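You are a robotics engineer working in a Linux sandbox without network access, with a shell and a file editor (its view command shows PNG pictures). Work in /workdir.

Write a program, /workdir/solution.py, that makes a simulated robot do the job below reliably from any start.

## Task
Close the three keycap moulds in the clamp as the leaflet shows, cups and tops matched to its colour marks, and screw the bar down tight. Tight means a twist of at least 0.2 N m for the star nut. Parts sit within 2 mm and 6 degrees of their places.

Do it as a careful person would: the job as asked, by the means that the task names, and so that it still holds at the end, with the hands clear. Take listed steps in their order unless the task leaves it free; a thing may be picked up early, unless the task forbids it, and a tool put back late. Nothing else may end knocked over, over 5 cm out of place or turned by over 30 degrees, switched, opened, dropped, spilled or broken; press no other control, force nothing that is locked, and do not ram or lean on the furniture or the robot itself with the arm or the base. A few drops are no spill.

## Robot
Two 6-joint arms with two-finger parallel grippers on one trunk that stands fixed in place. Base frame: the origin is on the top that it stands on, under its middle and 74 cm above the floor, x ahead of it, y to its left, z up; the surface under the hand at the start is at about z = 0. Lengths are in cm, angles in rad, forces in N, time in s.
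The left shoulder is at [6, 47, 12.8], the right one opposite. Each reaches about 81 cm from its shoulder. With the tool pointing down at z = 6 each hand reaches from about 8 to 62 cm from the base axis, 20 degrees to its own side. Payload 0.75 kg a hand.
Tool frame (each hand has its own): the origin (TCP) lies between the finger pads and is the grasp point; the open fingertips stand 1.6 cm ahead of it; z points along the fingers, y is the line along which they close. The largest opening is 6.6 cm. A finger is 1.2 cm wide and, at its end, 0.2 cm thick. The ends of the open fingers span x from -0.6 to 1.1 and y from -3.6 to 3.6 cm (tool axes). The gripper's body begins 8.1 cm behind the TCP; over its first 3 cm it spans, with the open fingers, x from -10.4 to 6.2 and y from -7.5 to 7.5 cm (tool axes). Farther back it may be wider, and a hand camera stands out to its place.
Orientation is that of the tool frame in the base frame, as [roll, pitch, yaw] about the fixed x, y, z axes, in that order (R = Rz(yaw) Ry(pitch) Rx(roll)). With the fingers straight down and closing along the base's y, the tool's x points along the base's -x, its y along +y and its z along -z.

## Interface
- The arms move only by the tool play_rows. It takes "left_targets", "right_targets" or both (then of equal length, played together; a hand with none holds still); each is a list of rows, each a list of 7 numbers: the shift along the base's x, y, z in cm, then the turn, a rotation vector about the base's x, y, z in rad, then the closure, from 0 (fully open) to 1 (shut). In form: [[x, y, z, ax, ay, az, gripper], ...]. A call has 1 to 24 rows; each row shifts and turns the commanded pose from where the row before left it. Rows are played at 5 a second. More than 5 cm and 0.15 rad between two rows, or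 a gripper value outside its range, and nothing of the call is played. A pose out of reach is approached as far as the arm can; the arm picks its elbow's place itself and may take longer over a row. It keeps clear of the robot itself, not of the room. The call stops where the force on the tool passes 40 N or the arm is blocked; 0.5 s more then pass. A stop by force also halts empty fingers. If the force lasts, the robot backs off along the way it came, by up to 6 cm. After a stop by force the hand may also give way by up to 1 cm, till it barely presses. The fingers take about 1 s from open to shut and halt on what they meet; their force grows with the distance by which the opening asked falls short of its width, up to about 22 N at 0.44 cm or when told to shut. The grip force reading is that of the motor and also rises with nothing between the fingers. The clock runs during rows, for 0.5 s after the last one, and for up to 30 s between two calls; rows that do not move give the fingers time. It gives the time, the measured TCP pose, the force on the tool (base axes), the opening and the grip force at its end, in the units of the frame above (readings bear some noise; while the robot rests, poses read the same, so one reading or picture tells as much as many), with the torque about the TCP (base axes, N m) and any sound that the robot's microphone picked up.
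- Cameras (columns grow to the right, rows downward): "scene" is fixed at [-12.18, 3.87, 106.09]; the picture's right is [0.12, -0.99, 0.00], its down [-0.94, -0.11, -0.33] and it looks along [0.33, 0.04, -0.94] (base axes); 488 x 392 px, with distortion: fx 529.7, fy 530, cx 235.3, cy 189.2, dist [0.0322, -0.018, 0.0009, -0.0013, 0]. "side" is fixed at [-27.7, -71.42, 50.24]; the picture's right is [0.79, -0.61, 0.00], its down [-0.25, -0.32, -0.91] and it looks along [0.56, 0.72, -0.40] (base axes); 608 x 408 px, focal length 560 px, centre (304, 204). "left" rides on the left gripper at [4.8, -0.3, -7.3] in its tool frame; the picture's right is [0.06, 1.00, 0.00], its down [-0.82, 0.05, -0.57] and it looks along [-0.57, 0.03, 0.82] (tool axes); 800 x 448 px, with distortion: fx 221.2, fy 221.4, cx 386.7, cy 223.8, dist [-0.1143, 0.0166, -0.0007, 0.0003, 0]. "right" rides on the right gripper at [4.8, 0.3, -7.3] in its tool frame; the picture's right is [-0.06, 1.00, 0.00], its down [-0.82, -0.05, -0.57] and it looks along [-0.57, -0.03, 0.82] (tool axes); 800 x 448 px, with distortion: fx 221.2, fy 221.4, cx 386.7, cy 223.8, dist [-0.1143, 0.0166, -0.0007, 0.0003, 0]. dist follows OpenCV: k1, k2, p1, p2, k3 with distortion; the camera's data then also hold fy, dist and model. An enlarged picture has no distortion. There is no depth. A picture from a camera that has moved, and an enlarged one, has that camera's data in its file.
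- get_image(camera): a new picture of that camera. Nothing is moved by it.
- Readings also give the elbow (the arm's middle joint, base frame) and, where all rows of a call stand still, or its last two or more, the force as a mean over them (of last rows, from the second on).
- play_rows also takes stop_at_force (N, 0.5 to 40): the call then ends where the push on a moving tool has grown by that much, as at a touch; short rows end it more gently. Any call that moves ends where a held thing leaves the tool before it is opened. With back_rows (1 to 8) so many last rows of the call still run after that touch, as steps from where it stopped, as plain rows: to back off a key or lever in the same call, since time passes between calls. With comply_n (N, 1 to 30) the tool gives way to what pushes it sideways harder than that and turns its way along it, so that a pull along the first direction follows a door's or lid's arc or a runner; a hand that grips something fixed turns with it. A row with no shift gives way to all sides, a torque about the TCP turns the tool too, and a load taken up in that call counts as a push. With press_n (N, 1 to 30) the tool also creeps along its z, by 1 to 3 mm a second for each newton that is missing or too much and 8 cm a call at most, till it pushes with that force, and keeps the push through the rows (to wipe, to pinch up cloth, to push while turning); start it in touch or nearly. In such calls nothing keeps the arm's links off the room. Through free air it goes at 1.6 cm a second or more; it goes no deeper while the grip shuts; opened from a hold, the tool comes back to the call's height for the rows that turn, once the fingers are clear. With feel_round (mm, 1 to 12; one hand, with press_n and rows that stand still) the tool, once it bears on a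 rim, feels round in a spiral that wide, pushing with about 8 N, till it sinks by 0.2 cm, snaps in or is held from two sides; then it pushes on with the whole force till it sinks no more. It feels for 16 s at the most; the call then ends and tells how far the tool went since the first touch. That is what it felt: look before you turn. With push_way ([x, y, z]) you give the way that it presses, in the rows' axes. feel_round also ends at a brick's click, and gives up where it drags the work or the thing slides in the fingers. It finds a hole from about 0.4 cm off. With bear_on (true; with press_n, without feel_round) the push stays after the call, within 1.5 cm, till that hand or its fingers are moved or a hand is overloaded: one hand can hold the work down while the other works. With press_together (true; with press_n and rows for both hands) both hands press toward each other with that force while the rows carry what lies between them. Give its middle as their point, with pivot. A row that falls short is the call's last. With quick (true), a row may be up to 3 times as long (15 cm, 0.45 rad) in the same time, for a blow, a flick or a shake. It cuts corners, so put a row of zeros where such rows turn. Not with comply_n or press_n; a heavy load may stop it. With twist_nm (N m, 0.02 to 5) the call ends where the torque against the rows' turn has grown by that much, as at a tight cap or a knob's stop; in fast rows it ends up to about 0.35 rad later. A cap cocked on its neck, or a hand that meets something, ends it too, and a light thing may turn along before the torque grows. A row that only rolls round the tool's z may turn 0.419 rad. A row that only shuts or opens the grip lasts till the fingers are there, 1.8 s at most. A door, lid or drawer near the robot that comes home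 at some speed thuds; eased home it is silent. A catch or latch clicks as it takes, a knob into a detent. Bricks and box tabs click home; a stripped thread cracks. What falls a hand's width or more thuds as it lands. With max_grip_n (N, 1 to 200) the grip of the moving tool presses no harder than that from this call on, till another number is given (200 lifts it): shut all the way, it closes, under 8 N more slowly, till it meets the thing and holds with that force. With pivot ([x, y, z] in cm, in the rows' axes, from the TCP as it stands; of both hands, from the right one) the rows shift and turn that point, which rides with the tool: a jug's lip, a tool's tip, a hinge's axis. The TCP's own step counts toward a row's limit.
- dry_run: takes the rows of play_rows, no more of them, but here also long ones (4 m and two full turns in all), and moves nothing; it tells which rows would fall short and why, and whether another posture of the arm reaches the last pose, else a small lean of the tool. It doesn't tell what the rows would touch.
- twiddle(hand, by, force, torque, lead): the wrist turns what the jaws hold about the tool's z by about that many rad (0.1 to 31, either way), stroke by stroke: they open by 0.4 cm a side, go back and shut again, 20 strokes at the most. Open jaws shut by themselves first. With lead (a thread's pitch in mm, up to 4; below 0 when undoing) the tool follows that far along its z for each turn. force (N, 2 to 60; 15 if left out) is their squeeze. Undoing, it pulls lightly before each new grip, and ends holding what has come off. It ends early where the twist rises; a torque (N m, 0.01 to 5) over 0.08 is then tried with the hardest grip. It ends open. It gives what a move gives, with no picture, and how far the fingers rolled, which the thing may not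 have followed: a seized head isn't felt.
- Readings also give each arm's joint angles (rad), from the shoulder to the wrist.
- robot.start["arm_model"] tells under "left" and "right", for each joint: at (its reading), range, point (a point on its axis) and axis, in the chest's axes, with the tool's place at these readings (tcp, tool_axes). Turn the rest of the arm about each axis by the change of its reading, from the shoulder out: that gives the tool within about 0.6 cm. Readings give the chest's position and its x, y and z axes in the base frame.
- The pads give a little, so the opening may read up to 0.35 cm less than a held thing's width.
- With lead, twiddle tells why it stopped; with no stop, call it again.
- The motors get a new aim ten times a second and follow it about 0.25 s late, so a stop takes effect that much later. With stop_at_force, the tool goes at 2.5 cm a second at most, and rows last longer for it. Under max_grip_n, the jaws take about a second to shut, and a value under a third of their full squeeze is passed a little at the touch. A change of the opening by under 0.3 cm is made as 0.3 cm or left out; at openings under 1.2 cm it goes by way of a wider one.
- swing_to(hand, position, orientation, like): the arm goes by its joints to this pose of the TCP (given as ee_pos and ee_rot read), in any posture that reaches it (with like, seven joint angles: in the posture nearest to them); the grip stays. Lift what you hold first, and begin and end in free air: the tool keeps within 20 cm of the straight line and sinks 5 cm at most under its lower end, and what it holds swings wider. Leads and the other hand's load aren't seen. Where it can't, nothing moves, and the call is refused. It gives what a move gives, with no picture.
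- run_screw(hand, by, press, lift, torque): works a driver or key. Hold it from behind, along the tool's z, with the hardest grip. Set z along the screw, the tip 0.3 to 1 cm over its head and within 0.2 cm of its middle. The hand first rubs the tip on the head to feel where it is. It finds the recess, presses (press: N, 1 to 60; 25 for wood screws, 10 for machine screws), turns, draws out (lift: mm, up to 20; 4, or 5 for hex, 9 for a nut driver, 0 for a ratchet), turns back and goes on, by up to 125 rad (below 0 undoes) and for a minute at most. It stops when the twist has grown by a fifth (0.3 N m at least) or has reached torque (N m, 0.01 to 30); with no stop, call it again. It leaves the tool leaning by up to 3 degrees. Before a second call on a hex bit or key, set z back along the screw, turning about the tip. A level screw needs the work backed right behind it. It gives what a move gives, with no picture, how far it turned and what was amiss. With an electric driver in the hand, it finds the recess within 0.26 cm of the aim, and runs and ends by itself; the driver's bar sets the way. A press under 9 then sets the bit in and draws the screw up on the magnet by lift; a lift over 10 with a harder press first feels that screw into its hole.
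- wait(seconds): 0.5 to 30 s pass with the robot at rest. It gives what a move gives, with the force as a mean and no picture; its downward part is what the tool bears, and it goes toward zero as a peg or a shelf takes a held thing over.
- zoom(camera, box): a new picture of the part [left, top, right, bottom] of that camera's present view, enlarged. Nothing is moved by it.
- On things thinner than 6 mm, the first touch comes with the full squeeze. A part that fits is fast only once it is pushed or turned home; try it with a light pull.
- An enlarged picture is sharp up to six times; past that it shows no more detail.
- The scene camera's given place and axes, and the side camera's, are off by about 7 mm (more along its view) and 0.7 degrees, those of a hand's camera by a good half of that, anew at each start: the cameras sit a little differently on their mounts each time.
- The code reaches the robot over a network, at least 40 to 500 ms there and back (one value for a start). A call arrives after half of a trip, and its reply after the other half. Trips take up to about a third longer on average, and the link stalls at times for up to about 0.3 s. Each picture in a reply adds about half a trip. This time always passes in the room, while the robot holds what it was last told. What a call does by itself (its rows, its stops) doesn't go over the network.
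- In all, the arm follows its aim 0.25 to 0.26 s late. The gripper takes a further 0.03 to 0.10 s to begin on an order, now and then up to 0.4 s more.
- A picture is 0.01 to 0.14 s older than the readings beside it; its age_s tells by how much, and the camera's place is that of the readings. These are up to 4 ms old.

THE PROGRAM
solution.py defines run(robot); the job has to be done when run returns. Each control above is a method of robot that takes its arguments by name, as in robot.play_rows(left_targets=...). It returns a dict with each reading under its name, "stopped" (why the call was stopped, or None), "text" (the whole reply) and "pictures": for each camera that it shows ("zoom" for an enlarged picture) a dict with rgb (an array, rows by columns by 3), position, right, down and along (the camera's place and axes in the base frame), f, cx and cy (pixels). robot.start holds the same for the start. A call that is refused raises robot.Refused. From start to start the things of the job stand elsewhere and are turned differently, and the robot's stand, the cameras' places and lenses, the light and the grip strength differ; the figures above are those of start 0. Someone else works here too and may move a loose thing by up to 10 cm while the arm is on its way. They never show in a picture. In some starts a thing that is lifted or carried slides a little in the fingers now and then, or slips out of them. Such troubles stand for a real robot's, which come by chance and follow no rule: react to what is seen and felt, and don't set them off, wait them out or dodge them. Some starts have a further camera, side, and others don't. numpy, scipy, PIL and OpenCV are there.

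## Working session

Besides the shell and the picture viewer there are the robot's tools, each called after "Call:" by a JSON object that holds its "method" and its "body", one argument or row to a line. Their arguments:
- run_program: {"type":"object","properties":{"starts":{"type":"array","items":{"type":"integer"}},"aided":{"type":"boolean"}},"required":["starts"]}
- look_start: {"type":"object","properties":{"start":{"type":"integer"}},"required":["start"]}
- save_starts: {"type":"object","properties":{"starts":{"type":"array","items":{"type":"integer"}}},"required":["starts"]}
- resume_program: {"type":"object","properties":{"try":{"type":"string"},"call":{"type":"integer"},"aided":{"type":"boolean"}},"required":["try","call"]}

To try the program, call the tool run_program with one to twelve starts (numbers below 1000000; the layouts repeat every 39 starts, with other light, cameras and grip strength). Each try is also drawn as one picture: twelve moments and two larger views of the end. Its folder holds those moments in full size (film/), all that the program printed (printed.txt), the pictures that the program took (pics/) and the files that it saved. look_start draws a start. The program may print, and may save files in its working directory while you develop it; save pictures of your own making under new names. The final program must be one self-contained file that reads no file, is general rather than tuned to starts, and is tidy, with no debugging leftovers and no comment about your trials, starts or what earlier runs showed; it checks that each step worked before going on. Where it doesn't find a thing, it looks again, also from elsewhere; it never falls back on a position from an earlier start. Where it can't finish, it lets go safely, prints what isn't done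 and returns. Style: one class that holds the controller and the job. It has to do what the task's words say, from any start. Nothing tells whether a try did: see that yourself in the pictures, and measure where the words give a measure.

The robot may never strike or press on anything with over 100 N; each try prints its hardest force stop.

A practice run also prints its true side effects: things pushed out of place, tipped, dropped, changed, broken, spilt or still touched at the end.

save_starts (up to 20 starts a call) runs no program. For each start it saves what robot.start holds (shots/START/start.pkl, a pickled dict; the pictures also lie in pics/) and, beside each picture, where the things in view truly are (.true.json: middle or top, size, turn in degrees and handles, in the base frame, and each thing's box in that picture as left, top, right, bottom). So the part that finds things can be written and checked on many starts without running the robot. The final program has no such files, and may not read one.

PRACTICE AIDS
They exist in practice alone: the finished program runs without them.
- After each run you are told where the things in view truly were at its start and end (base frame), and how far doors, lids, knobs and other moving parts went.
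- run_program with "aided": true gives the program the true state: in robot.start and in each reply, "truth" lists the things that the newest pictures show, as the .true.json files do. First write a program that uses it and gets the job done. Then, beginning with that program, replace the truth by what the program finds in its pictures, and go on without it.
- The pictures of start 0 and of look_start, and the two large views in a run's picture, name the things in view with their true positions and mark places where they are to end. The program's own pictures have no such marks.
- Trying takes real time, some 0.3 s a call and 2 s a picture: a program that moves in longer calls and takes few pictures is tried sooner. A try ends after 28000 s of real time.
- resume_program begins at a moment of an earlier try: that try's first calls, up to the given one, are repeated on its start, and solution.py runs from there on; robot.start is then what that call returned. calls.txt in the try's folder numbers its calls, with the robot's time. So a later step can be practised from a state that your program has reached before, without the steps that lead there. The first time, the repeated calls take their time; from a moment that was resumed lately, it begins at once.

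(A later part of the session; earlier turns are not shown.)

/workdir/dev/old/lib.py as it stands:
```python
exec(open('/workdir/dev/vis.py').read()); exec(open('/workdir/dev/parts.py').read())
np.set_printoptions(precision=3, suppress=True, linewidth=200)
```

```bash
cd /workdir; cat src/f_survey* src/g_plan*
```

```text
    def level(self, arm, view, place):
        """Takes the error of the readings from a thing that stands on the table. Gives the thing's true pose."""
        tool = self.tool(arm, view.read)
        relative = inverse(tool) @ place
        correction = np.r_[0, 0, 0, np.cross(place[:3, 2], (0, 0, 1))]
        correction[2] = -(advanced(tool, correction) @ relative)[2, 3]
        arm.error += self.arm_axes(arm).T @ correction
        place = self.tool(arm, view.read) @ relative
        return upright(*place[:3, 3], yaw_of(place))

    def put(self, thing, place):
        """Notes a new place of a thing, and of what sits on it."""
        for part in self.parts:
            if part.seated and part.bearer is thing:
                self.put(part, place @ inverse(thing.place) @ part.place)
        thing.place, thing.lost = place, False

    def stacked(self):
        return [part for part in (*self.cups, *self.tops, self.bar) if part.seated]

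    def stack(self):
        """The shape of the clamp with the larger parts that are seated on it."""
        return stack_of(tuple((part.sort.name, part.x + part.bearer.x, part.sort.seat + part.bearer.sort.seat)
                              for part in self.stacked()))

    def sight(self, arm, thing, view, reach, span=0.0, trust=LEVEL):
        """Finds a thing on the table, up to reach cm and span rad from where it was. Tells whether it is there."""
        form, within = (self.stack(), self.stacked()) if thing is self.clamp else (thing.sort.form, [])
        self.screen(arm, view, thing, within)
        found = search(view, form, turned_copies(thing.sort, thing.place, span), reach, trust)
        self.note('sight', view, thing, found, colour_of(view, thing.sort, found.place), thing.tint)
        if found.quality < 0.6 or found.count < 60 or tilt_of(found.place) > 0.15:
            return False
        self.put(thing, self.level(arm, view, found.place))
        return True

    # ------------------------------------------------------------ searching

    def scene_view(self, area, detail=13):
        """The scene camera's picture of an area of the table, enlarged piece by piece."""
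        whole = view_of(self.scene)
        whole.camera[:3, 3] += self.scene_shift
        grid = [(x, y, 0) for x in np.linspace(*area[:2], 15) for y in np.linspace(*area[2:], 27)]
        pixels, depth = project(whole, grid)
        size = np.array(whole.rgb.shape[1::-1], float)
        pixels = np.clip(pixels, 0, size)
        piece = size * min(whole.f / np.median(depth) / detail, 1)
        first = np.minimum(pixels.min(axis=0), size - piece)
        last = np.maximum(pixels.max(axis=0) - piece, first)
        counts = np.ceil((last - first) / (piece - 4)).astype(int) + 1
        pictures = []
        for corner in product(*(np.linspace(a, b, n) for a, b, n in zip(first, last, counts))):
            if ((pixels >= corner) & (pixels <= corner + piece)).all(axis=1).any():
                box = [*map(float, corner), *map(float, corner + piece)]
                pictures.append(self.robot.zoom(camera='scene', box=box)['pictures']['zoom'])
        view = view_of(stitched(pictures))
        view.camera[:3, 3] += self.scene_shift
        return view

    def has_colour(self, thing, view, place):
        brightness, *tint = colour_of(view, thing.sort, place)
        if thing.sort.name in ('core', 'nut') and (brightness > 5.0) != (thing.sort.name == 'core'):
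            return False
        nearest = min(length(tint - other.tint) for other in self.parts if other.sort is thing.sort)
        return length(tint - thing.tint) <= min(nearest, 0.4)

    def could_be(self, part, view, place):
        """Whether what was found has the part's colour and stands where no other thing is."""
        for other in self.lying([part]):
            centre = carry(inverse(other.place), place[:3, 3])
            if distance_to(other.sort.form.solids[0], np.array([[*centre[:2], 0.4]]))[0] < 0.8:
                return False
        if part.sort.name == 'top' and fit([view], SHAPES['cup'], place, 0.5, LEVEL).quality > 0.72:
            return False
        return self.has_colour(part, view, place)

    def discover_clamp(self, view, area):
        for found in found_in(view, self.clamp.sort, self.stack(), area)[:1]:
            self.note('discover', view, self.clamp, found)
            yaw = yaw_of(found.place)
            if self.clamp.place is not None:
                yaw = yaw_of(self.clamp.place) + wrap(yaw - yaw_of(self.clamp.place), np.pi)
            else:
                for cup, top in zip(self.cups, self.tops):
                    patch = list(product((cup.x - 0.6, cup.x + 0.6), (-1, 0, 1), [0.8]))
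                    cup.tint = top.tint = colour_at(view, carry(found.place, patch))[1:]
            self.put(self.clamp, upright(*found.place[:2, 3], 0, yaw))

    def discover(self, view, area):
        """Takes from the view the places of the things that are missing."""
        if self.clamp.lost:
            self.discover_clamp(view, area)
        for sort in SORTS.values():
            missing = [part for part in self.parts if part.sort is sort and part.lost and not self.clamp.lost]
            for found in found_in(view, sort, sort.form, area) if missing else []:
                for part in missing:
                    if part.lost and self.could_be(part, view, found.place):
                        self.put(part, upright(*found.place[:2, 3], 0, yaw_of(found.place)))
                        self.note('discovered', sort.name, None, None, part.place[:2, 3], found.quality)

    def survey(self):
        for arm in self.arms:
            self.park(arm)
        view = self.scene_view(TABLE)
        self.discover(view, TABLE)
        leaflet = leaflet_in(view)
        if leaflet is not None:
            self.leaflet = upright(*leaflet[:2, 3], 0, yaw_of(leaflet))
            self.note('leaflet', six(self.leaflet))

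    def look_out(self, arm, point, yaw):
        """Takes the hand to where its camera sees a point of the table. Tells whether there is such a place."""
        points, back = self.obstacles(), unit(arm.shoulder[:2] - point[:2])
        for distance, height in product(range(3, 22, 3), (18, 24)):
            tool = upright(*point[:2] + distance * back, height, yaw) @ DOWN
            if self.strain(arm, tool, WIDEST, points, 0) < 1.5:
                self.make_way(arm)
                self.travel(arm, tool)
                return True
        return False

    def find(self, thing):
        """Looks for a missing thing: with the scene camera, then from place to place with the hands' cameras."""
        if thing.lost:
            self.survey()
        spots = [np.array(spot, float) for spot in product((10, 26, 42), (-36, -12, 12, 36))]
        if thing.place is not None:
            spots = sorted([thing.place[:2, 3], *spots], key=lambda spot: length(spot - thing.place[:2, 3]))
        for x, y in spots:
            arm = self.arms[int(y < 0)]
            if thing.lost and self.look_out(arm, np.array([x, y]), heading(arm.shoulder, (x, y))):
                area = (x - 13, x + 13, y - 15, y + 15)
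                self.discover(self.look(arm, list(product(area[:2], area[2:], [0]))), area)
        if thing.lost:
            raise LookupError(f'a {thing.sort.name} is nowhere to be seen')

    def anchor(self, arm):
        """Lays the arm's frame and the scene camera's together, by the clamp, which both see."""
        self.find(self.clamp)
        before = self.clamp.place
        if not self.look_out(arm, before[:2, 3], wrap(yaw_of(before) + np.pi / 2, np.pi)):
            return
        view = self.look(arm, self.surroundings(self.clamp, 4))
        if not self.sight(arm, self.clamp, view, 3.5, 0.2):
            self.clamp.lost = True
            raise RuntimeError('the clamp is not where it was')
        arm.error[5] -= wrap(yaw_of(self.clamp.place) - yaw_of(before))
        self.clamp.place = upright(*self.clamp.place[:3, 3], yaw_of(before))
        self.sight(arm, self.clamp, view, 1.0)
        shift = self.clamp.place[:3, 3] - before[:3, 3]
        self.note('anchor', arm.name, shift, None, arm.error)
        self.scene_shift += shift
        for part in self.lying([self.clamp]):
            part.place = pose(shift) @ part.place
        if self.leaflet is not None:
            self.leaflet = pose(shift) @ self.leaflet

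    # ------------------------------------------------------------ choosing a hand and a grip

    def strain(self, arm, tool, opening, points, hover=6.0):
        """What speaks against this pose of a hand and the way down to it; infinite where it cannot be taken."""
        far = max(stretch(arm.shoulder, raised(tool, height)) for height in (0, hover))
        if far > 59.3 or abs(roll(arm.shoulder, tool)) > ROLL_LIMIT:
            return np.inf
        fingers, body = self.room(arm, tool, finger_solids(opening), points)
        body = min(body, self.room(arm, raised(tool, hover), finger_solids(opening), points)[1])
        if fingers < 0.1 or body < 0.5:
            return np.inf
        return (max(far - 55, 0) ** 2 * 0.3 + 3 * max(1.0 - fingers, 0) ** 2 + max(3 - body, 0) ** 2
                + 0.1 * abs(roll(arm.shoulder, tool)))

    def grips(self, arm, part, place, points, any_way=False):
        """The ways in which an arm can take a part that lies at a place, the best first."""
        sort, options = part.sort, []
        turns = np.arange(0, 2 * np.pi - 0.01, sort.period)
        quarters = range(len(sort.widths)) if any_way else [0]
        for angle, quarter, lean in product(turns, quarters, LEANS if any_way else [0]):
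            grip = grip_on(sort, quarter, lean)
            grip.tool = upright(yaw=angle) @ grip.tool
            strain, grip.opening = min((self.strain(arm, place @ grip.tool, opening, points) + extra, opening)
                                       for extra, opening in ((0, grip.opening), (0.7, grip.width + 0.8)))
            grip.cost = strain + 5 * abs(lean)
            options.append(grip)
        return sorted((grip for grip in options if grip.cost < np.inf), key=lambda grip: grip.cost)

    def seat_of(self, part):
        return part.bearer.place @ upright(x=part.x, z=part.sort.seat)

    def seating(self, arm, part):
        """The cost and the pose of the better way for an arm to hold a part at its seat."""
        points = self.obstacles([self.clamp, *(other for other in self.parts if other.seated or other is part)])
        tools = [self.seat_of(part) @ upright(yaw=angle) @ grip_on(part.sort).tool for angle in (0, np.pi)]
        return min(((self.strain(arm, tool, WIDEST, points, part.sort.entry + 2), tool) for tool in tools),
                   key=lambda option: option[0])

    def direct_plan(self, part):
        points, best = self.obstacles([part]), Record(cost=np.inf)
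        for arm in self.arms:
            cost, tool = self.seating(arm, part)
            for grip in self.grips(arm, part, part.place, points)[:1] if cost < best.cost else []:
                if cost + grip.cost < best.cost:
                    best = Record(cost=cost + grip.cost, arm=arm, grip=grip, tool=tool, spot=None)
        return best

    def free_spots(self, arm, part, points):
        """Free places on the table that an arm reaches, with their costs, the best first."""
        low, solid, spots = points[points[:, 2] < 8] * [1, 1, 0] + [0, 0, 0.3], part.sort.form.solids[0], []
        for x, y, yaw in product(range(10, 42, 2), range(-30, 31, 2), np.arange(0, part.sort.period - 0.01, np.pi / 6)):
            far, spot = stretch(arm.shoulder, upright(x, y, 6) @ DOWN), upright(x, y, 0, yaw)
            if far < 57.5:
                near = low[abs(low[:, :2] - (x, y)).max(axis=1) < 17]
                free = distance_to(solid, carry(inverse(spot), near)).min(initial=9)
                if free > 1.2:
                    spots.append((max(3.5 - free, 0) ** 2 + 0.3 * max(far - 55, 0) ** 2
                                  + 0.03 * length(spot[:2, 3] - part.place[:2, 3]), spot))
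        return sorted(spots, key=lambda option: option[0])

    def relay_plan(self, part):
        """A way to lay the part where it can be taken to its seat."""
        points, best = self.obstacles([part]), Record(cost=np.inf)
        seats = [self.seating(arm, part)[0] for arm in self.arms]
        taker = self.arms[int(np.argmin(seats))]
        takes = [(arm, self.grips(arm, part, part.place, points, any_way=True)[:6]) for arm in self.arms]
        for cost, spot in self.free_spots(taker, part, points):
            if cost + min((grips[0].cost for _, grips in takes if grips), default=np.inf) >= best.cost - 0.5:
                break
            for (arm, grips), angle in product(takes, np.arange(0, 2 * np.pi - 0.01, part.sort.period)):
                for grip in grips:
                    tool = spot @ upright(yaw=angle) @ grip.tool
                    if cost + grip.cost < best.cost and stretch(arm.shoulder, tool) < 59:
                        total = cost + grip.cost + self.strain(arm, tool, grip.opening, points, 3)
                        if total < best.cost:
                            total += min((each.cost for each in self.grips(taker, part, spot, points)), default=np.inf)
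                        if total < best.cost:
                            best = Record(cost=total, arm=arm, grip=grip, tool=tool, spot=spot)
        best.cost += min(seats)
        return best

    def plan(self, part):
        direct = self.direct_plan(part)
        if direct.cost < 6:
            return direct
        relay = self.relay_plan(part)
        return relay if relay.cost + 3 < direct.cost else direct

    def share_out(self, parts):
        """Gives each of several like parts the seat that it is most easily brought to."""
        places = [part.place for part in parts]

        def total(order):
            for part, place in zip(parts, order):
                part.place = place
            return sum(min(self.direct_plan(part).cost, 20) for part in parts)

        total(min(permutations(places), key=total))
```

```bash
cd /workdir; cat src/h_parts* src/i_nuts* src/j_job* src/z_run*
```

```text
    # ------------------------------------------------------------ taking a part

    def holds(self, arm):
        return 0.6 * arm.plan.grip.width < self.gap(arm) < 1.45 * arm.plan.grip.width

    def held_form(self, arm):
        """The shape of what the hand holds; cups and tops give in the grip."""
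        sort, grip = arm.load.sort, arm.plan.grip
        share = min((self.gap(arm) + 0.08) / grip.width, 1) if sort.name in ('cup', 'top') else 1
        return squeezed(sort.form, (share, 1, 1) if grip.quarter else (1, share, 1))

    def look_at_seat(self, arm, part, *more):
        seat = self.seat_of(part)
        return self.look(arm, np.vstack([carry(seat, list(product((-4, 4), (-4, 4), (-seat[2, 3], 1.5)))), *more]))

    def sight_on_clamp(self, arm, part, reach):
        """Finds a part that stands on the clamp, in its seat or not. Tells whether it is there."""
        view = self.look_at_seat(arm, part, self.surroundings(part, reach))
        self.sight(arm, self.clamp, view, reach, 0.02, LEVEL if reach > 1 else NEAR)
        places = [part.place, self.seat_of(part) @ upright(yaw=self.turns_off_seat(part, part.place))]
        found = search(self.screen(arm, view, part), part.sort.form, places, reach, LOOSE)
        self.note('on clamp', view, part, found, 'REL', self.rel(part, found.place))
        if found.quality < 0.55:
            return False
        self.put(part, found.place)
        return True

    def locate(self, arm, part, reach, span=0.0):
        """Finds a part near where it was, or notes that it is lost."""
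        if part.place[2, 3] > 0.5:
            part.lost = not self.sight_on_clamp(arm, part, reach)
        else:
            view = self.look(arm, self.surroundings(part, reach + 0.4))
            part.lost = not (self.sight(arm, part, view, reach, span)
                             and self.has_colour(part, self.screen(arm, view, part), part.place))
        if part.lost:
            raise RuntimeError(f'the {part.sort.name} is not where it was')

    def pick(self, part, plan):
        arm, grip = plan.arm, plan.grip
        self.make_way(arm)
        self.travel(arm, raised(part.place @ grip.tool, 6))
        self.set_gap(arm, WIDEST)
        self.locate(arm, part, 2.5, 0.2)
        self.set_gap(arm, grip.opening)
        self.steer(arm, raised(part.place @ grip.tool, part.sort.height - part.sort.tips + 0.9), 0.2, 0.3, 0.02)
        self.locate(arm, part, 0.7)
        goal = part.place @ grip.tool
        self.steer(arm, raised(goal, part.sort.height - part.sort.tips + 0.4), 0.15, 0.6, 0.02, tries=3)
        self.steer(arm, raised(goal, 0.4), 0.12, 0.3, 0.02, tries=3)
        self.steer(arm, goal, 0.1, 0.1, 0.02, tries=4)
        self.note('at grip', self.err(arm, goal), self.force(arm))
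        self.set_gap(arm, 0)
        self.note('gap', self.gap(arm), self.reading[f'{arm.name}_finger_force'])
        arm.load, arm.plan, arm.hold, part.seated = part, plan, inverse(self.tool(arm)) @ part.place, False
        self.rise(arm, 3)
        self.check_hold(arm, self.look(arm, self.surroundings(part, 0.8, self.tool(arm) @ arm.hold)))

    def check_hold(self, arm, view):
        """Measures how the part sits between the fingers."""
        part, tool = arm.load, self.tool(arm, view.read)
        views, form, held = [self.screen(arm, view, part)], self.held_form(arm), tool @ arm.hold
        if part is self.bar:
            end = min(STUDS, key=lambda x: carry(arm.hold, (x, 0, 0))[0])
            views.append(self.screen(arm, self.look(arm, carry(held, [(end - 2, -2, 1), (end + 2, 2, 1)])), part))
            found = fit(views, form, held, 0.5, BAR_IN_HAND)
        else:
            found = search(view, form, [held], 0.5, LOOSE)
        if found.quality < 0.7:
            swung = [tool @ pose((0, 0, depth), turn((0, angle, 0))) @ arm.hold
                     for angle in np.arange(-0.6, 0.7, 0.1) for depth in (-0.3, 0.3, 0.9)]
            found = best_of([found, search(view, form, swung, 1.0, LOOSE)])
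        self.note('hold', view, part, found, np.round(difference(inverse(tool) @ found.place, arm.hold) * [10, 10, 10, 57, 57, 57], 1))
        if found.quality < 0.5:
            raise RuntimeError(f'the {part.sort.name} cannot be made out between the fingers')
        arm.hold = inverse(tool) @ found.place

    # ------------------------------------------------------------ setting it down

    def sink(self, arm, height):
        """Goes straight down through the air, and notes what the force reads on that way."""
        self.nudge(arm, np.r_[0, 0, -height, 0, 0, 0])
        arm.free = min(self.reading[f'{arm.name}_wrist_force'][2], 5)

    def lower(self, arm, goal, beyond=0.3):
        """Lowers the tool in short steps, kept over the goal, till it is borne. Gives its height over the goal."""
        error, stalls = difference(goal, self.tool(arm)), 0
        while error[2] < beyond - 0.05 and stalls < 3 and not self.borne(arm):
            before = error[2]
            drop = min(beyond - error[2], 0.4 if length(error[:2]) < 0.12 else 0.2)
            stopped = self.nudge(arm, np.r_[error[:2] * 0.7, -drop, error[3:] * 0.5])
            error = difference(goal, self.tool(arm))
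            stalls = 3 if stopped else stalls + 1 if error[2] - before < 0.06 else 0
            self.note('lower', self.err(arm, goal), self.force(arm))
        return -error[2]

    def let_go(self, arm):
        part = arm.load
        self.relax(arm)
        part.place, arm.load = self.tool(arm) @ arm.hold, None
        self.set_gap(arm, arm.plan.grip.width + 0.8)
        self.rise(arm, 3.5)

    def lay_down(self, arm, spot):
        """Lays the held part on the table; spot is the pose that it is to have there."""
        part = arm.load
        self.travel(arm, raised(spot @ inverse(arm.hold), 2.2))
        self.check_hold(arm, self.look(arm, self.surroundings(part, 0.8, self.tool(arm) @ arm.hold)))
        goal = spot @ inverse(arm.hold)
        self.steer(arm, raised(goal, 2.0), 0.3, 0.3, 0.02, tries=2)
        self.sink(arm, 0.8)
        self.lower(arm, goal, 1.0)
        self.let_go(arm)
        part.place = upright(*part.place[:2, 3], 0, yaw_of(part.place))

    def turns_off_seat(self, part, place):
        """The turn from the seat to the nearest pose in which the part fits there as well."""
        yaw = wrap(yaw_of(place) - yaw_of(self.seat_of(part)))
        return yaw if part.sort.name == 'nut' else yaw - wrap(yaw, part.sort.period)

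    def seating_pose(self, arm):
        """The pose of the tool that puts the held part into its seat."""
        part = arm.load
        return self.seat_of(part) @ upright(yaw=self.turns_off_seat(part, self.tool(arm) @ arm.hold)) @ inverse(arm.hold)

    def aim(self, arm, *search_options):
        """Looks at the held part and its seat. Tells whether the clamp was seen."""
        part, bearer = arm.load, arm.load.bearer
        view = self.look_at_seat(arm, part, self.surroundings(part, 0.4, self.tool(arm) @ arm.hold))
        self.check_hold(arm, view)
        if not self.sight(arm, self.clamp, view, *search_options):
            return False
        if part is not self.bar:
            found = fit([self.screen(arm, view, bearer)], bearer.sort.form, bearer.place, 0.15, IN_PLACE)
            self.note('bearer', view, bearer, found, six(inverse(bearer.place) @ found.place))
            self.put(bearer, found.place)
        return True

    def aim_from_above(self, arm, trust):
        """The bar hides the studs from the hand's camera: the scene camera tells how it lies over them."""
        corners, held = self.surroundings(self.clamp, 0.5)[:, :2], self.tool(arm) @ arm.hold
        view = self.scene_view(np.c_[corners.min(axis=0), corners.max(axis=0) + (2, 0)].ravel(), 25)
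        hand = placed(finger_solids(self.gap(arm)) + HAND_BODY, self.tool(arm), 0.5)
        view.solids = hand + placed(self.bar.sort.form.solids, held, 0.3)
        clamp = search(view, self.stack(), turned_copies(self.clamp.sort, self.clamp.place, 0.06), 2.0, FROM_ABOVE)
        self.note('above', view, self.clamp, clamp)
        view.solids, view.camera = hand, self.clamp.place @ inverse(clamp.place) @ view.camera
        bar = fit([view], self.bar.sort.form, slid(view, self.bar.sort.form, held, 1.0), 0.3, trust)
        self.note('above', view, self.bar, bar, six(inverse(held) @ bar.place))
        if min(clamp.quality, bar.quality) > 0.5:
            arm.hold = inverse(self.tool(arm)) @ bar.place

    def hover(self, arm):
        """Brings the part to just above its seat, by way of a place from which the seat can be seen."""
        part, above = arm.load, arm.load.sort.entry + 1.7
        tool = self.seating(arm, part)[1]
        for aside in PEEKS.get(part.sort.name, ((0, 0, -1), (-1, 0, -5))):
            self.travel(arm, raised(tool, above) @ pose(aside))
            if self.aim(arm, 2.0, 0.04):
                self.steer(arm, raised(self.seating_pose(arm), above), 0.25, 0.25, 0.02, tries=2)
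                self.sink(arm, 0.8)
                return
        self.clamp.lost = True
        raise RuntimeError('the clamp is not where it was')

    def insert(self, arm):
        """Lowers the hovering part into its seat, with a few tries. Tells whether it went in."""
        part, entry = arm.load, arm.load.sort.entry
        for attempt in range(4):
            if part is not self.bar or attempt == 0:
                self.aim(arm, 0.4, 0.0, KNOWN)
                if part is self.bar:
                    self.aim_from_above(arm, BAR_IN_AIR)
            goal = self.seating_pose(arm)
            self.steer(arm, raised(goal, entry + (0.6 if part is self.bar else 0.45)), 0.07, 0.15, 0.006, tries=10)
            self.note('hovering', attempt, None, None, self.err(arm, goal), self.force(arm), arm.free)
            left = self.lower(arm, goal, 0.8 if part is self.bar else 0.3)
            if left < 0.4 * entry:
                return True
            if part is self.bar and left > entry - 0.6:
                arm.hold = inverse(self.tool(arm)) @ raised(self.tool(arm) @ arm.hold, entry - left)
                self.aim_from_above(arm, BAR_ON_STUDS)
            self.relax(arm)
            self.nudge(arm, np.r_[0, 0, max(entry + 0.9 - left, 0.9), 0, 0, 0])
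        self.rise(arm, 2)
        return False

    def sits(self, part):
        """Whether the part, as last seen, is in its seat."""
        error = difference(part.place, self.seat_of(part) @ upright(yaw=self.turns_off_seat(part, part.place)))
        return length(error[:2]) < 0.25 and error[2] < 0.18 and length(error[3:]) < 0.1

    def attempt(self, part):
        """Takes a part one step on its way: to where it is better taken, or into its seat."""
        self.find(self.clamp)
        self.find(part)
        arm = next((arm for arm in self.arms if arm.load is part), None)
        if arm is None:
            plan = self.plan(part)
            self.note('PLAN', part.sort.name, None, None, plan.cost, plan.cost < np.inf and (plan.arm.name, plan.grip.lean, plan.spot is not None))
            if plan.cost == np.inf:
                part.lost = True
                raise RuntimeError(f'neither hand can get at the {part.sort.name}')
            self.pick(part, plan)
            arm = plan.arm
        if arm.plan.spot is not None:
            return self.lay_down(arm, arm.plan.tool @ inverse(arm.plan.grip.tool))
        if self.seating(arm, part)[0] == np.inf:
            return self.put_aside(arm)
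        self.checkpoint(f'held{part.sort.name}{self.robot.n}'); self.note
        self.hover(arm)
        if not self.insert(arm):
            return self.put_aside(arm)
        self.let_go(arm)
        self.set_gap(arm, WIDEST)
        if part is self.bar:
            part.place, part.seated = self.seat_of(part), True
        else:
            self.locate(arm, part, 0.5)
            part.seated = self.sits(part)

    def put_aside(self, arm):
        """Lays the held part on a free piece of the table."""
        part, points = arm.load, self.obstacles()
        for _, spot in self.free_spots(arm, part, points):
            for angle in np.arange(0, 2 * np.pi - 0.01, part.sort.period):
                turned = spot @ upright(yaw=angle)
                if self.strain(arm, turned @ arm.plan.grip.tool, arm.plan.grip.opening, points, 3) < 3:
                    return self.lay_down(arm, turned)
        raise LookupError(f'there is no room to lay the {part.sort.name} down')

    def recover(self):
        """After a mishap: notes what the hands have lost, and takes them up out of the work."""
        for arm in self.arms:
            if arm.load and not self.holds(arm):
                arm.load.place, arm.load.lost, arm.load = upright(*self.tool(arm)[:2, 3]), True, None
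            if self.tool(arm)[2, 3] < 11:
                if not arm.load and arm.closure == 1:
                    self.set_gap(arm, self.gap(arm) + 1)
                self.rise(arm, 12 - self.tool(arm)[2, 3])

    def persist(self, step, done, what, tries=10):
        """Repeats a step, through mishaps, till it is done."""
        for _ in range(tries):
            try:
                step()
            except RuntimeError as mishap:
                print(f'Trying again: {mishap}.')
                self.note('MISHAP', mishap)
                self.recover()
            if done():
                return
        raise LookupError(f'{what} did not succeed in {tries} tries')

    # ------------------------------------------------------------ screwing the nuts down

    def on_nut(self, arm, nut, angle):
        """The pose of the tool on a nut, rolled so far out of the plane of its arm."""
        centre = nut.place[:3, 3] + (0, 0, 0.15)
        return upright(*centre, heading(arm.shoulder, centre) + angle) @ grip_on(nut.sort).tool

    def rolled(self, arm):
        return roll(arm.shoulder, self.tool(arm))

    def strokes_for(self, nut):
        """The arm that best turns a nut, and the rolls between which it has room to."""
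        points, options = self.obstacles([self.clamp, *self.parts]), []
        rolls = np.linspace(-2.6, 2.6, 27)
        for arm in self.arms:
            strains = [self.strain(arm, self.on_nut(arm, nut, angle), WIDEST, points, 3) for angle in rolls]
            options += [(max(strains[low:high + 1]) + 20 / (rolls[high] - rolls[low]), arm.name, rolls[high], rolls[low])
                        for low, high in combinations(range(len(rolls)), 2) if high - low > 3]
        cost, name, start, end = min(options)
        if cost == np.inf:
            raise LookupError('neither hand has room to turn a nut')
        return self.arms[name == 'right'], start, end

    def spin(self, arm, angle, pace, **options):
        """Rolls the tool about its own axis; a positive angle screws down."""
        count = int(abs(angle) / pace) + 1
        return self.play(arm, [np.r_[0, 0, 0, arm.axis * angle / count]] * count, **options)

    def sight_nut(self, arm, nut, reach=0.8):
        """Measures where the clamp has got to, and how a nut stands on its stud."""
        view = self.look_at_seat(arm, nut, self.surroundings(nut, reach))
        if not (reach < 1 and self.sight(arm, self.clamp, view, reach, 0.04, NEAR)
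                or self.sight(arm, self.clamp, view, 2.5, 0.2)):
            self.clamp.lost = True
            raise RuntimeError('the clamp is not where it was')
        places = turned_copies(nut.sort, nut.place, 1)
        found = search(self.screen(arm, view, nut), nut.sort.form, places, 0.5, ON_STUD)
        self.note('nut', view, nut, found, 'REL', self.rel(nut, found.place))
        if found.quality < 0.55:
            raise RuntimeError('a nut cannot be made out on its stud')
        nut.place = upright(*found.place[:3, 3], yaw_of(found.place))

    def go_to_nut(self, nut):
        """Brings an open hand over a nut. Gives the arm and the rolls between which its strokes go."""
        self.find(self.clamp)
        arm, start, end = self.strokes_for(nut)
        self.checkpoint(f'screw{self.robot.n}'); self.note('SCREW', arm.name, start, None, end)
        self.make_way(arm)
        self.travel(arm, raised(self.on_nut(arm, nut, start), 3))
        self.set_gap(arm, WIDEST)
        self.sight_nut(arm, nut, 2.0)
        self.steer(arm, raised(self.on_nut(arm, nut, start), 1.3), 0.3, 0.3, 0.02, tries=2)
        self.sight_nut(arm, nut)
        return arm, start, end

    def take_nut(self, arm, nut, off_axis):
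        goal = self.on_nut(arm, nut, self.rolled(arm)) @ pose((-off_axis, 0, 0))
        if not self.steer(arm, goal, 0.07, 0.12, 0.012):
            self.steer(arm, goal, 0.14, 0.16, 0.02)
        self.set_gap(arm, 0)
        self.note('shut', self.err(arm, goal), self.gap(arm), None, self.force(arm))
        if not 2.3 < self.gap(arm) < 3.1:
            raise RuntimeError('the fingers have missed a nut')

    def run_down(self, nut):
        """Spins a nut, held on the tool's axis, till it is just above the bar. A cocked nut is turned back."""
        arm, start, end = self.go_to_nut(nut)
        for _ in range(int(45 / (start - end))):
            if nut.place[2, 3] < NUT_DOWN:
                break
            self.take_nut(arm, nut, 0)
            if self.spin(arm, self.rolled(arm) - end, 0.4, twist_nm=0.25) and nut.place[2, 3] > NUT_DOWN + 0.25:
                self.spin(arm, self.rolled(arm) - start, 0.2)
            self.note('spun', self.rolled(arm), self.gap(arm), None, self.force(arm))
            self.set_gap(arm, 5.5)
            self.spin(arm, self.rolled(arm) - start, 0.4)
            self.sight_nut(arm, nut)
        self.rise(arm, 4)

    def turn_firmly(self, arm, nut, step):
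        """Turns the hand by a step about the stud. Gives how far the nut went on its thread, and the twist."""
        before = yaw_of(nut.place) - yaw_of(self.clamp.place)
        x, y = map(float, nut.place[:2, 3] - self.tool(arm)[:2, 3])
        self.spin(arm, step, 0.14, pivot=[x, y, 0.0])
        twist = self.reading[f'{arm.name}_ft_torque'][2]
        self.sight_nut(arm, nut)
        gain = before - yaw_of(nut.place) + yaw_of(self.clamp.place)
        self.note('firm', step, wrap(gain - step / 2, nut.sort.period) + step / 2, None, self.gap(arm), self.force(arm), self.rolled(arm))
        return wrap(gain - step / 2, nut.sort.period) + step / 2, twist

    def tighten_one(self):
        """Gives the higher of the loose nuts a stroke, held in the middle of the pads, till the fingers slide on it.

        A nut is driven home with a push on it, and then tried without. It is tight once it has stood fast against
        the whole twist, with neither nut turning since.
        """
        nut = max((nut for nut in self.nuts if not nut.tight), key=lambda nut: (not nut.home, nut.place[2, 3]))
        arm, _, end = self.go_to_nut(nut)
        self.take_nut(arm, nut, PAD_MIDDLE)
        if not nut.home:
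            self.play(arm, [np.r_[0, 0, -0.4, 0, 0, 0]] * 2)
        gained = slipped = twist = withstood = 0.0
        while slipped < 0.26 and self.rolled(arm) > end + 0.2:
            step = 0.1 if nut.home and gained < 0.3 else 0.16 if twist > 0.22 else 0.36
            gain, twist = self.turn_firmly(arm, nut, step)
            gained, slipped = gained + gain, slipped + step - gain
            withstood = max(withstood, twist) if gain < step / 2 else 0.0
        self.set_gap(arm, 5.5)
        self.rise(arm, 4)
        if gained > 0.1:
            nut.home = withstood > 0 and not nut.home
            for each in self.nuts:
                each.tight = False
        else:
            nut.home = nut.tight = withstood > TIGHT + WRIST_FRICTION and nut.place[2, 3] < NUT_DOWN + 0.08
        self.note('STROKE', nut.x, gained, None, slipped, withstood, nut.place[2, 3], nut.home, nut.tight)

    # ------------------------------------------------------------ the job

    def get_ready(self):
        for arm in self.arms:
            start = self.tool(arm)
            back = upright(min(start[0, 3], 28), start[1, 3], 25) @ DOWN
            self.follow(arm, sweep_between(arm.shoulder, start, back) + sweep_between(arm.shoulder, back, self.parking(arm)))
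            self.calibrate(arm)
        for arm in self.arms:
            self.persist(lambda: self.anchor(arm), lambda: not self.clamp.lost, 'finding the clamp')

    def close_moulds(self):
        for group in (self.cups, self.cores, self.tops, [self.bar], self.nuts):
            for part in group:
                self.persist(lambda: self.find(part), lambda: not part.lost, f'finding a {part.sort.name}')
            if group is self.cores or group is self.nuts:
                self.share_out(group)
            for part in sorted(group, key=lambda part: self.direct_plan(part).cost):
                self.persist(lambda: self.attempt(part), lambda: part.seated, f'seating a {part.sort.name}')
                self.note('SEATED', part.sort.name); self.checkpoint(f'{part.sort.name}{self.robot.n}')

    def screw_down(self):
        for nut in self.nuts:
            self.persist(lambda: self.run_down(nut), lambda: nut.place[2, 3] < NUT_DOWN, 'running a nut down', 4)
        self.persist(self.tighten_one, lambda: all(nut.tight for nut in self.nuts), 'tightening the nuts', 30)

    def withdraw(self):
        """Lays down what a hand still holds, and takes both hands clear."""
        self.recover()
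        for arm in self.arms:
            try:
                if arm.load:
                    self.put_aside(arm)
                self.park(arm)
            except TROUBLES + (self.robot.Refused,) as trouble:
                print(f'The {arm.name} hand stays where it is: {trouble}.')
                if arm.load:
                    self.sink(arm, 0.5)
                    self.lower(arm, raised(self.tool(arm), -(self.tool(arm) @ arm.hold)[2, 3]))
                    self.let_go(arm)

    def report(self):
        left = [f'a {part.sort.name} is not in its place' for part in self.parts if not part.seated]
        left += ['a nut is not known to be tight' for nut in self.nuts if not nut.tight]
        print(f'Not done: {"; ".join(left)}.' if left else 'The moulds are closed and both nuts are tight.')

    def run(self):
        for stage in ((self.get_ready, self.close_moulds, self.screw_down), (self.withdraw,)):
            try:
                for step in stage:
                    step()
            except TROUBLES + (self.robot.Refused,) as trouble:
                print(f'Giving up: {trouble}.')
        self.report()


def run(robot):
    MouldCloser(robot).run()
```

```bash
cd /workdir; cat dev/build.sh dev/full.py dev/lg.sh dev/ed.py; ls dev; cat dev/devclass.py 2>/dev/null
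```

```text
#!/bin/bash
# build.sh [experiment file] ; without one: the final program
cd /workdir
if [ -n "$1" ]; then cat src/[a-y]_*.py dev/devtail.py "$1" > solution.py; else cat src/[a-z]_*.py | grep -v 'self.note' > solution.py; fi
python3 -m py_compile solution.py
def run(robot):
    s=Dev(Counter(robot)); s.run(); s.log('END')
#!/bin/bash
# lg.sh run [from-pattern] : compact log
sed -n "/${2:-.}/,\$p" /workdir/runs/$1/log.txt | sed -E 's/ +/ /g; s/ t=[0-9]+//; s/\[ /[/g; s/ \]/]/g; s/(#[0-9]+ sight .* n=[0-9]+ \[[^]]*\]).*/\1/' | grep -v checkpoint | cut -c1-${W:-170}
def sub(f,a,b):
    f='/workdir/src/'+f; s=open(f).read(); assert s.count(a)==1,(f,s.count(a),a); open(f,'w').write(s.replace(a,b))
def between(f,a,b,new):
    f='/workdir/src/'+f; s=open(f).read(); i=s.index(a); j=s.index(b,i) if b else len(s); open(f,'w').write(s[:i]+new+s[j:])
__pycache__
an1.pkl
base0.py
build.sh
devtail.py
draw.py
ed.py
full.py
kin.py
lg.sh
lib.py
mt.pkl
old
p_id.py
p_id2.py
s_sight.py
stats.py
t.png
t1.py
t2.png
t_clamp.py
t_fail.py
t_mount.py
t_plan.py
t_spot.py
tile.py
truth.py
x1.py
x10.py
x11.py
x12.py
x13.py
x14.py
x15.py
x16.py
x17.py
x18.py
x19.py
x2.py
x20.py
x21.py
x22.py
x3.py
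x4.py
x5.py
x6.py
x7.py
x8.py
x9.py
```

```bash
cd /workdir; cat dev/devtail.py dev/lib.py dev/tile.py; W=200 dev/lg.sh 041_start45 "PLAN bar" | head -90; cat runs/041_start45/printed.txt
```

```text
# ================================================================ development only
import pickle, time, sys, os
np.set_printoptions(precision=3, suppress=True, linewidth=200)
def _overlay(view, items, r=10):
    im=np.ascontiguousarray(view.rgb.astype(np.uint8)[...,::-1])
    for form,place in items:
        pts,px,nm=edges_in(view,form,place)
        if len(px)==0: continue
        off,st=steps_across(view,px,nm,5)
        o,s,sc=pick_steps(off,st,np.zeros(len(px)),1.3)
        for p,q in zip(px,sc):
            cv2.circle(im,tuple(np.rint(p*8).astype(int)),r,(0,255,0) if q>0.4 else (0,0,255),-1,cv2.LINE_AA,3)
    return im
KEEP=False
class Counter:
    def __init__(s,robot): s.r=robot; s.n=0; s.start=robot.start; s.Refused=robot.Refused
    def __getattr__(s,k):
        f=getattr(s.r,k)
        def g(**kw):
            s.n+=1; return f(**kw)
        return g
def six(M): return np.r_[M[:3,3],np.degrees(turn_of(M))].round(2)
class Dev(MouldCloser):
    def log(s,*a):
        with open('log.txt','a') as f: print(f'[{s.robot.n} t={s.reading["time"]:.0f}]',*a,file=f)
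    def note(s,tag,view=None,thing=None,found=None,*more):
        if not hasattr(found,'quality'): return s.log(tag,*[x for x in (view,thing,found,*more) if x is not None])
        s.k=getattr(s,'k',0)+1
        s.log(f'#{s.k}',tag,thing.sort.name,six(found.place),f'q={found.quality:.2f} n={found.count}',(found.spread*[10,10,10,57,57,57]).round(2),*more)
        os.makedirs('ov',exist_ok=True)
        if KEEP or found.quality<0.6: pickle.dump(dict(jpg=cv2.imencode('.jpg',view.rgb.astype(np.uint8),[1,97])[1],f=view.f,centre=view.centre,camera=view.camera,solids=view.solids,name=thing.sort.name,stack=tuple((p.sort.name,p.x+p.bearer.x,p.sort.seat+p.bearer.sort.seat) for p in s.stacked()),found=found.place,place=thing.place),open(f'ov/{s.k:03d}_{tag}_{thing.sort.name}.pkl','wb'))
        cv2.imwrite(f'ov/{s.k:03d}_{tag}_{thing.sort.name}.jpg',_overlay(view,[(s.stack() if thing is s.clamp and tag!='bearer' else next((s.held_form(a) for a in s.arms if a.load is thing),thing.sort.form),found.place)]))
    def checkpoint(s,name):
        d={k:v for k,v in s.__dict__.items() if k!='robot'}
        pickle.dump(d,open(f'ck_{name}.pkl','wb')); s.log('checkpoint',name)
    @classmethod
    def restore(cls,robot,path):
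        s=cls.__new__(cls); s.__dict__.update(pickle.load(open(path,'rb'))); s.robot=robot
        for t in [s.clamp,*s.parts]: t.sort=SORTS[t.sort.name]
        if 'left_ee_pos' in robot.start: s.reading=robot.start
        return s
    def force(s,arm): return np.r_[s.reading[f'{arm.name}_wrist_force'],s.reading[f'{arm.name}_ft_torque']]
    def err(s,arm,goal): return (difference(goal,s.tool(arm))*[10,10,10,57.3,57.3,57.3]).round(1)
    def rel(s,part,place): return six(inverse(s.seat_of(part)@upright(yaw=s.turns_off_seat(part,place)))@place)
import glob as _g
_src=''.join(open(_f).read() for _f in sorted(_g.glob('/workdir/src/[a-z]_*.py'))); open('/tmp/all.py','w').write(_src); exec(compile(_src,'/tmp/all.py','exec')); MouldCloser.note=lambda *a:None
np.set_printoptions(precision=3, suppress=True, linewidth=200)
import pickle,json
def six(M): return np.r_[M[:3,3],np.degrees(turn_of(M))].round(2)
def load_view(p):
    d=pickle.load(open(p,'rb')); rgb=cv2.imdecode(d['jpg'],1).astype(np.float32)
    return Record(rgb=rgb,tone=np.log(cv2.GaussianBlur(rgb,(0,0),0.8)+20),**{k:d[k] for k in('f','centre','camera','solids','name','found','place')})
def load_pic(p):
    j=json.load(open(p[:-4]+'.json')); j['rgb']=cv2.imread(p)[...,::-1]; return view_of(j)
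def overlay(view, items, r=10):
    im=np.ascontiguousarray(view.rgb.astype(np.uint8)[...,::-1])
    for form,place in items:
        pts,px,nm=edges_in(view,form,place)
        if len(px)==0: continue
        off,st=steps_across(view,px,nm,5)
        o,s,sc=pick_steps(off,st,np.zeros(len(px)),1.3)
        for p,q in zip(px,sc):
            cv2.circle(im,tuple(np.rint(p*8).astype(int)),r,(0,255,0) if q>0.4 else (0,0,255),-1,cv2.LINE_AA,3)
    return im
import sys, cv2, numpy as np
def tile(files, out, cols=2, w=None, label=True):
    ims=[cv2.imread(f) if isinstance(f,str) else f for f in files]
    if w: ims=[cv2.resize(i,(w,int(i.shape[0]*w/i.shape[1])),interpolation=cv2.INTER_AREA) for i in ims]
    H=max(i.shape[0] for i in ims); W=max(i.shape[1] for i in ims)
    rows=(len(ims)+cols-1)//cols
    o=np.zeros((rows*H,cols*W,3),np.uint8)
    for k,i in enumerate(ims):
        r,c=divmod(k,cols); o[r*H:r*H+i.shape[0],c*W:c*W+i.shape[1]]=i
        if label and isinstance(files[k],str): cv2.putText(o,files[k].split('/')[-1][:-4],(c*W+3,r*H+14),0,0.5,(0,0,255),1)
    cv2.imwrite(out,o)
if __name__=='__main__':
    tile(sys.argv[4:],sys.argv[1],int(sys.argv[2]),int(sys.argv[3]) or None)
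[458] PLAN bar 0.1149261626092869 ('left', 0, False)
[462] #111 sight bar [32.68 3.36 0.16 -0.16 0.05 85.29] q=0.95 n=192 [0.3 2.39 1.02 0.86 1.63 0.12]
[467] #112 sight bar [32.59 3.31 -0.09 0.03 -0.03 85.02] q=0.96 n=175 [0.29 2.23 0.63 0.67 1.58 0.11]
[473] at grip [-0.3 -0.2 0.9 0. 0. -0.3] [2.8 -5.3 -1.6 -0.06 -0.08 -0.07]
[474] gap 2.92 33.3
[477] #113 hold bar [32.49 3.05 2.47 0.81 -0.29 84.82] q=0.94 n=238 [0.11 0.68 0.42 0.27 0.27 0.06] [-1.4 -0.6 0.8 -0. 0.4 0.1]
[481] #114 hold bar [27.12 11.04 8.74 0.93 -0.99 85.57] q=0.91 n=240 [0.12 0.63 0.55 0.36 0.27 0.08] [-0.4 -0.1 0.2 0. 0. -0.1]
[481] #115 sight clamp [23.28 11.56 -0.11 0.7 -0.25 86.45] q=0.86 n=370 [0.45 0.2 0.54 0.33 0.53 0.15]
[485] #116 hold bar [23.13 11.44 8.12 0.52 -0.07 86.33] q=0.87 n=240 [0.11 0.67 0.51 0.34 0.27 0.07] [0.1 0. -0. -0. 0. -0.1]
[485] #117 sight clamp [23.4 11.47 0.05 -0.15 0.08 86.56] q=0.88 n=221 [0.16 0.54 0.52 0.32 0.33 0.13]
[487] #118 above clamp [22.88 12.23 -0.5 -0.13 0.09 87.59] q=0.75 n=947 [0.42 0.11 1.1 0.26 0.29 0.11]
[487] #119 above bar [23.15 11.46 8.2 0.7 -0.11 86.23] q=0.87 n=202 [0.55 0.21 1.38 0.47 0.28 0.19] [-0. -0.04 0.13 -0.01 -0.12 -0.02]
[491] hovering 0 [0.4 -0.4 -30.4 0.2 -0.1 0.2] [-0.6 3.2 -0.9 0.04 -0.01 0.04] 0.0
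[492] lower [0.9 0.5 -25.9 0.1 -0.1 0.2] [0.2 -0.6 1.5 0.06 0.07 -0.04]
[493] lower [0.7 0.3 -21.6 0. 0. 0.] [0.6 -0.8 2.3 0.04 0.04 -0.05]
[494] lower [1. -0.2 -17. -0.1 -0.1 0.1] [-0.5 0.1 0.7 0.07 0.09 -0.02]
[495] lower [0.4 0.5 -13.4 0. 0. 0.1] [-0.5 -1. 0.3 0.06 0.03 -0.03]
[496] lower [0.1 -0.1 -9.7 0. 0. 0.1] [-1.2 -1.2 2.3 0.03 0.02 -0.12]
[497] lower [0.4 -0.2 -6.4 0. 0. 0.1] [0.7 -1.3 1. 0.07 0.03 -0.08]
[498] lower [0.5 0.5 -3.4 0.1 0. 0.2] [-0.5 -0.8 3.3 -0.05 0.08 -0.17]
[499] lower [0.2 0.3 -2.1 0.3 0.1 0.2] [-0.1 -0.1 8.4 -0.01 0.13 -0.1]
[503] SEATED bar
[503] PLAN nut 0.040670645512818425 ('right', 0, False)
[510] #120 sight nut [24.53 -11.09 0. -0.22 -0.01 -3.33] q=0.80 n=201 [0.33 0.3 0.94 1.01 1.09 1.14]
[513] #121 sight nut [24.4 -10.98 -0.04 -0.52 0.17 -2.88] q=0.81 n=194 [0.18 0.18 0.35 0.59 0.67 0.61]
[519] at grip [0.2 0.2 -0.5 -0.1 0.3 -0.] [0.1 1.2 -2.9 0.04 0. 0.04]
[520] gap 2.66 32.3
[522] #122 hold nut [24.51 -11.02 2.84 0.05 -0.21 -2.97] q=0.85 n=189 [0.15 0.16 0.24 0.48 0.53 0.5] [0.5 -0.2 -0.2 -0.1 0.1 0.1]
[525] #123 hold nut [22.91 3.56 8.55 -1.12 -2.98 33.15] q=0.60 n=183 [0.37 0.62 0.78 1.4 1.73 1.71] [0.2 -0.8 -0.1 3.3 -0. -5.8]
[525] #124 sight clamp [22.67 12.2 0.09 -0.6 -0.16 88.1] q=0.80 n=373 [0.21 0.18 0.58 0.2 0.2 0.15]
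[525] #125 bearer clamp [22.58 12.26 -0. -0.02 -0. 88.11] q=0.91 n=214 [0.23 0.15 0.19 0.13 0.14 0.16] [0. 0. 0. -0.01 0.01 0.02]
[528] #126 hold nut [22.15 2.03 7.7 0.5 3.21 40.78] q=0.84 n=174 [0.17 0.31 0.41 0.66 0.84 0.78] [-0.2 0.7 0.5 -3.1 0.7 -7.5]
[528] #127 sight clamp [22.55 12.25 -0.11 -0.03 0.21 88.4] q=0.68 n=279 [0.2 0.21 0.57 0.2 0.22 0.13]
[528] #128 bearer clamp [22.57 12.27 -0. 0.01 -0.01 88.41] q=0.86 n=127 [0.23 0.17 0.19 0.16 0.17 0.16] [-0. 0. -0. -0. -0.01 0.01]
[532] hovering 0 [-0.5 -0.2 -13.1 -0.1 0. 0.1] [-1.8 -6.1 -1.1 0.06 -0.05 -0.07] 1.8
[533] lower [-0.7 -0.9 -10.7 -0.3 0.2 0.1] [0.1 2.3 1.5 -0.12 -0.01 0.01]
[534] lower [0.1 -0.2 -6.9 -0.3 0.1 0.1] [1.6 2.9 2.2 -0.07 0.04 0.08]
[535] lower [-0.1 -0.4 -4.2 -0.3 0.1 -0.] [1.1 0.9 2.3 -0.09 -0.04 0.06]
[536] lower [0.5 -0.3 -0.5 -0.4 0.1 -0.] [-0.2 -0.4 2. -0.09 -0.05 0.06]
[537] lower [0.5 -0.2 -0.5 -0.4 0.1 -0.] [-0.2 -1.3 7.7 -0.17 -0.01 0.08]
[538] lower [0.5 -0.2 -0.5 -0.4 0.1 -0.] [-0.4 0. 10. -0.25 0.04 0.06]
[543] #129 sight clamp [22.6 12.29 0.17 0.67 -0.54 88.31] q=0.76 n=443 [0.15 0.16 0.46 0.28 0.17 0.11]
[543] #130 on clamp nut [22.3 2.03 6.1 -0.8 -0.33 40.75] q=0.83 n=196 [0.19 0.29 0.51 0.74 0.94 0.77] REL [0.04 0.08 -0. -0.85 -0.03 -0.]
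[543] SEATED nut
[543] PLAN nut 0.14938279832087625 ('left', 0, False)
[549] #131 sight nut [31.07 30.52 0.01 -0.11 -0.18 34.84] q=0.76 n=200 [0.29 0.41 0.93 1.06 1.26 1.2]
[554] #132 sight nut [30.97 30.44 0.02 -0.3 -0.22 34.65] q=0.77 n=195 [0.15 0.19 0.33 0.56 0.77 0.62]
[564] at grip [-0.8 0.3 -1.2 -0.3 -0.2 -0.1] [0.2 -1.1 -2.2 0.03 0.06 0.05]
[565] gap 2.66 32.6
[567] #133 hold nut [31.16 30.46 2.95 0.24 -0.01 34.53] q=0.85 n=195 [0.12 0.14 0.22 0.45 0.6 0.48] [-0.3 2.5 -0.6 -0.3 -0.3 -0.]
[570] #134 hold nut [23.07 20.15 8.46 0.54 0.35 27.94] q=0.83 n=193 [0.22 0.29 0.44 0.85 1.14 0.93] [-0.2 0. 0.3 0. -0.5 0.]
[570] #135 sight clamp [23.2 11.6 0.07 0.63 -0. 86.51] q=0.74 n=371 [0.23 0.21 0.6 0.23 0.25 0.16]
[570] #136 bearer clamp [23.27 11.53 -0. -0.01 -0. 86.52] q=0.75 n=192 [0.28 0.17 0.19 0.14 0.16 0.2] [-0. 0. -0. -0.01 0. -0.01]
[574] #137 hold nut [23.81 21.88 7.52 0.69 0.17 27.76] q=0.87 n=194 [0.16 0.2 0.31 0.59 0.83 0.64] [0.1 -0. -0.3 -0. 0.1 -0.]
[574] #138 sight clamp [23.18 11.56 -0.01 0.08 0.23 86.32] q=0.82 n=260 [0.19 0.16 0.46 0.2 0.21 0.13]
[574] #139 bearer clamp [23.21 11.58 -0. -0.01 0.01 86.32] q=0.93 n=112 [0.21 0.14 0.19 0.16 0.17 0.15] [-0. 0. -0. -0. 0.01 -0.]
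[576] hovering 0 [-0.3 0.1 -12.2 0.2 -0.1 -0.] [0.9 -0.7 2.4 0.05 0.06 -0.05] 2.0
[577] lower [0. -0.1 -7. 0. -0.2 -0.] [1.5 -0.6 1.9 0.08 0.06 -0.06]
[578] lower [0.3 0.5 -2.5 -0. -0.1 -0.] [1.3 -0.6 3.2 0.09 0.11 -0.05]
[579] lower [1. 0.1 1.2 -0.1 -0. 0.1] [-1.5 -1.6 8.9 0.19 -0.1 -0.09]
[580] lower [1.1 0.1 1.2 -0.1 -0. 0.2] [-1.7 -1.8 10.9 0.18 -0.01 0.11]
[585] #140 sight clamp [23.29 11.61 -0.03 0.23 -0.13 86.49] q=0.80 n=399 [0.18 0.15 0.41 0.23 0.17 0.13]
[585] #141 on clamp nut [23.86 21.7 5.94 -0.56 -0.79 27.73] q=0.80 n=192 [0.2 0.23 0.52 0.76 1.06 0.77] REL [-0.08 0. -0.16 -0.72 -0.62 0.]
[585] SEATED nut
[585] SCREW left 2.6 -2.6
[590] #142 sight clamp [23.49 11.34 -0.25 -0.54 -0.49 87.26] q=0.72 n=461 [0.16 0.16 0.53 0.33 0.22 0.13]
[590] #143 nut nut [22.86 1.3 6.11 -0.93 -0.2 39.45] q=0.77 n=198 [0.18 0.26 0.57 0.72 0.87 0.9] REL [0.07 0.11 0.01 -0.92 0.12 0.]
[593] #144 sight clamp [23.33 11.36 -0.01 -0.08 0.16 87.17] q=0.72 n=446 [0.15 0.16 0.47 0.3 0.2 0.12]
[593] #145 nut nut [22.8 1.34 6.09 -0.54 0.08 39.59] q=0.79 n=193 [0.15 0.27 0.44 0.66 0.76 0.8] REL [0.06 0.13 -0.01 -0.47 0.25 0.]
[598] shut [-0.1 -0.4 -1.2 0.2 0.4 -0.] 2.63 [2. -3.2 -1.2 -0.03 0.05 -0.04]
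[604] END
Trying again: the cup is not where it was.
Giving up: row 1 steps farther than a row can; nothing moved.
Not done: a nut is not known to be tight; a nut is not known to be tight.
```

```bash
cd /workdir; tail -12 runs/041_start45/calls.txt | cut -c1-400; grep -c . runs/041_start45/calls.txt; grep -n -i "stop" runs/041_start45/log.txt; head -5 runs/041_start45/calls.txt | cut -c1-300; ls runs/041_start45/*screw*
```

```text
592 690.2 s play_rows
593 690.3 s zoom
594 692.1 s play_rows
595 693.1 s play_rows
596 694.0 s play_rows
597 695.0 s play_rows
598 696.6 s play_rows
599 697.9 s play_rows
600 699.2 s play_rows
601 703.7 s play_rows
602 704.9 s play_rows
603 705.8 s play_rows
603
1 1.9 s play_rows
2 2.7 s play_rows
3 3.7 s play_rows
4 3.8 s zoom
5 6.4 s play_rowsls: cannot access 'runs/041_start45/*screw*': No such file or directory
```

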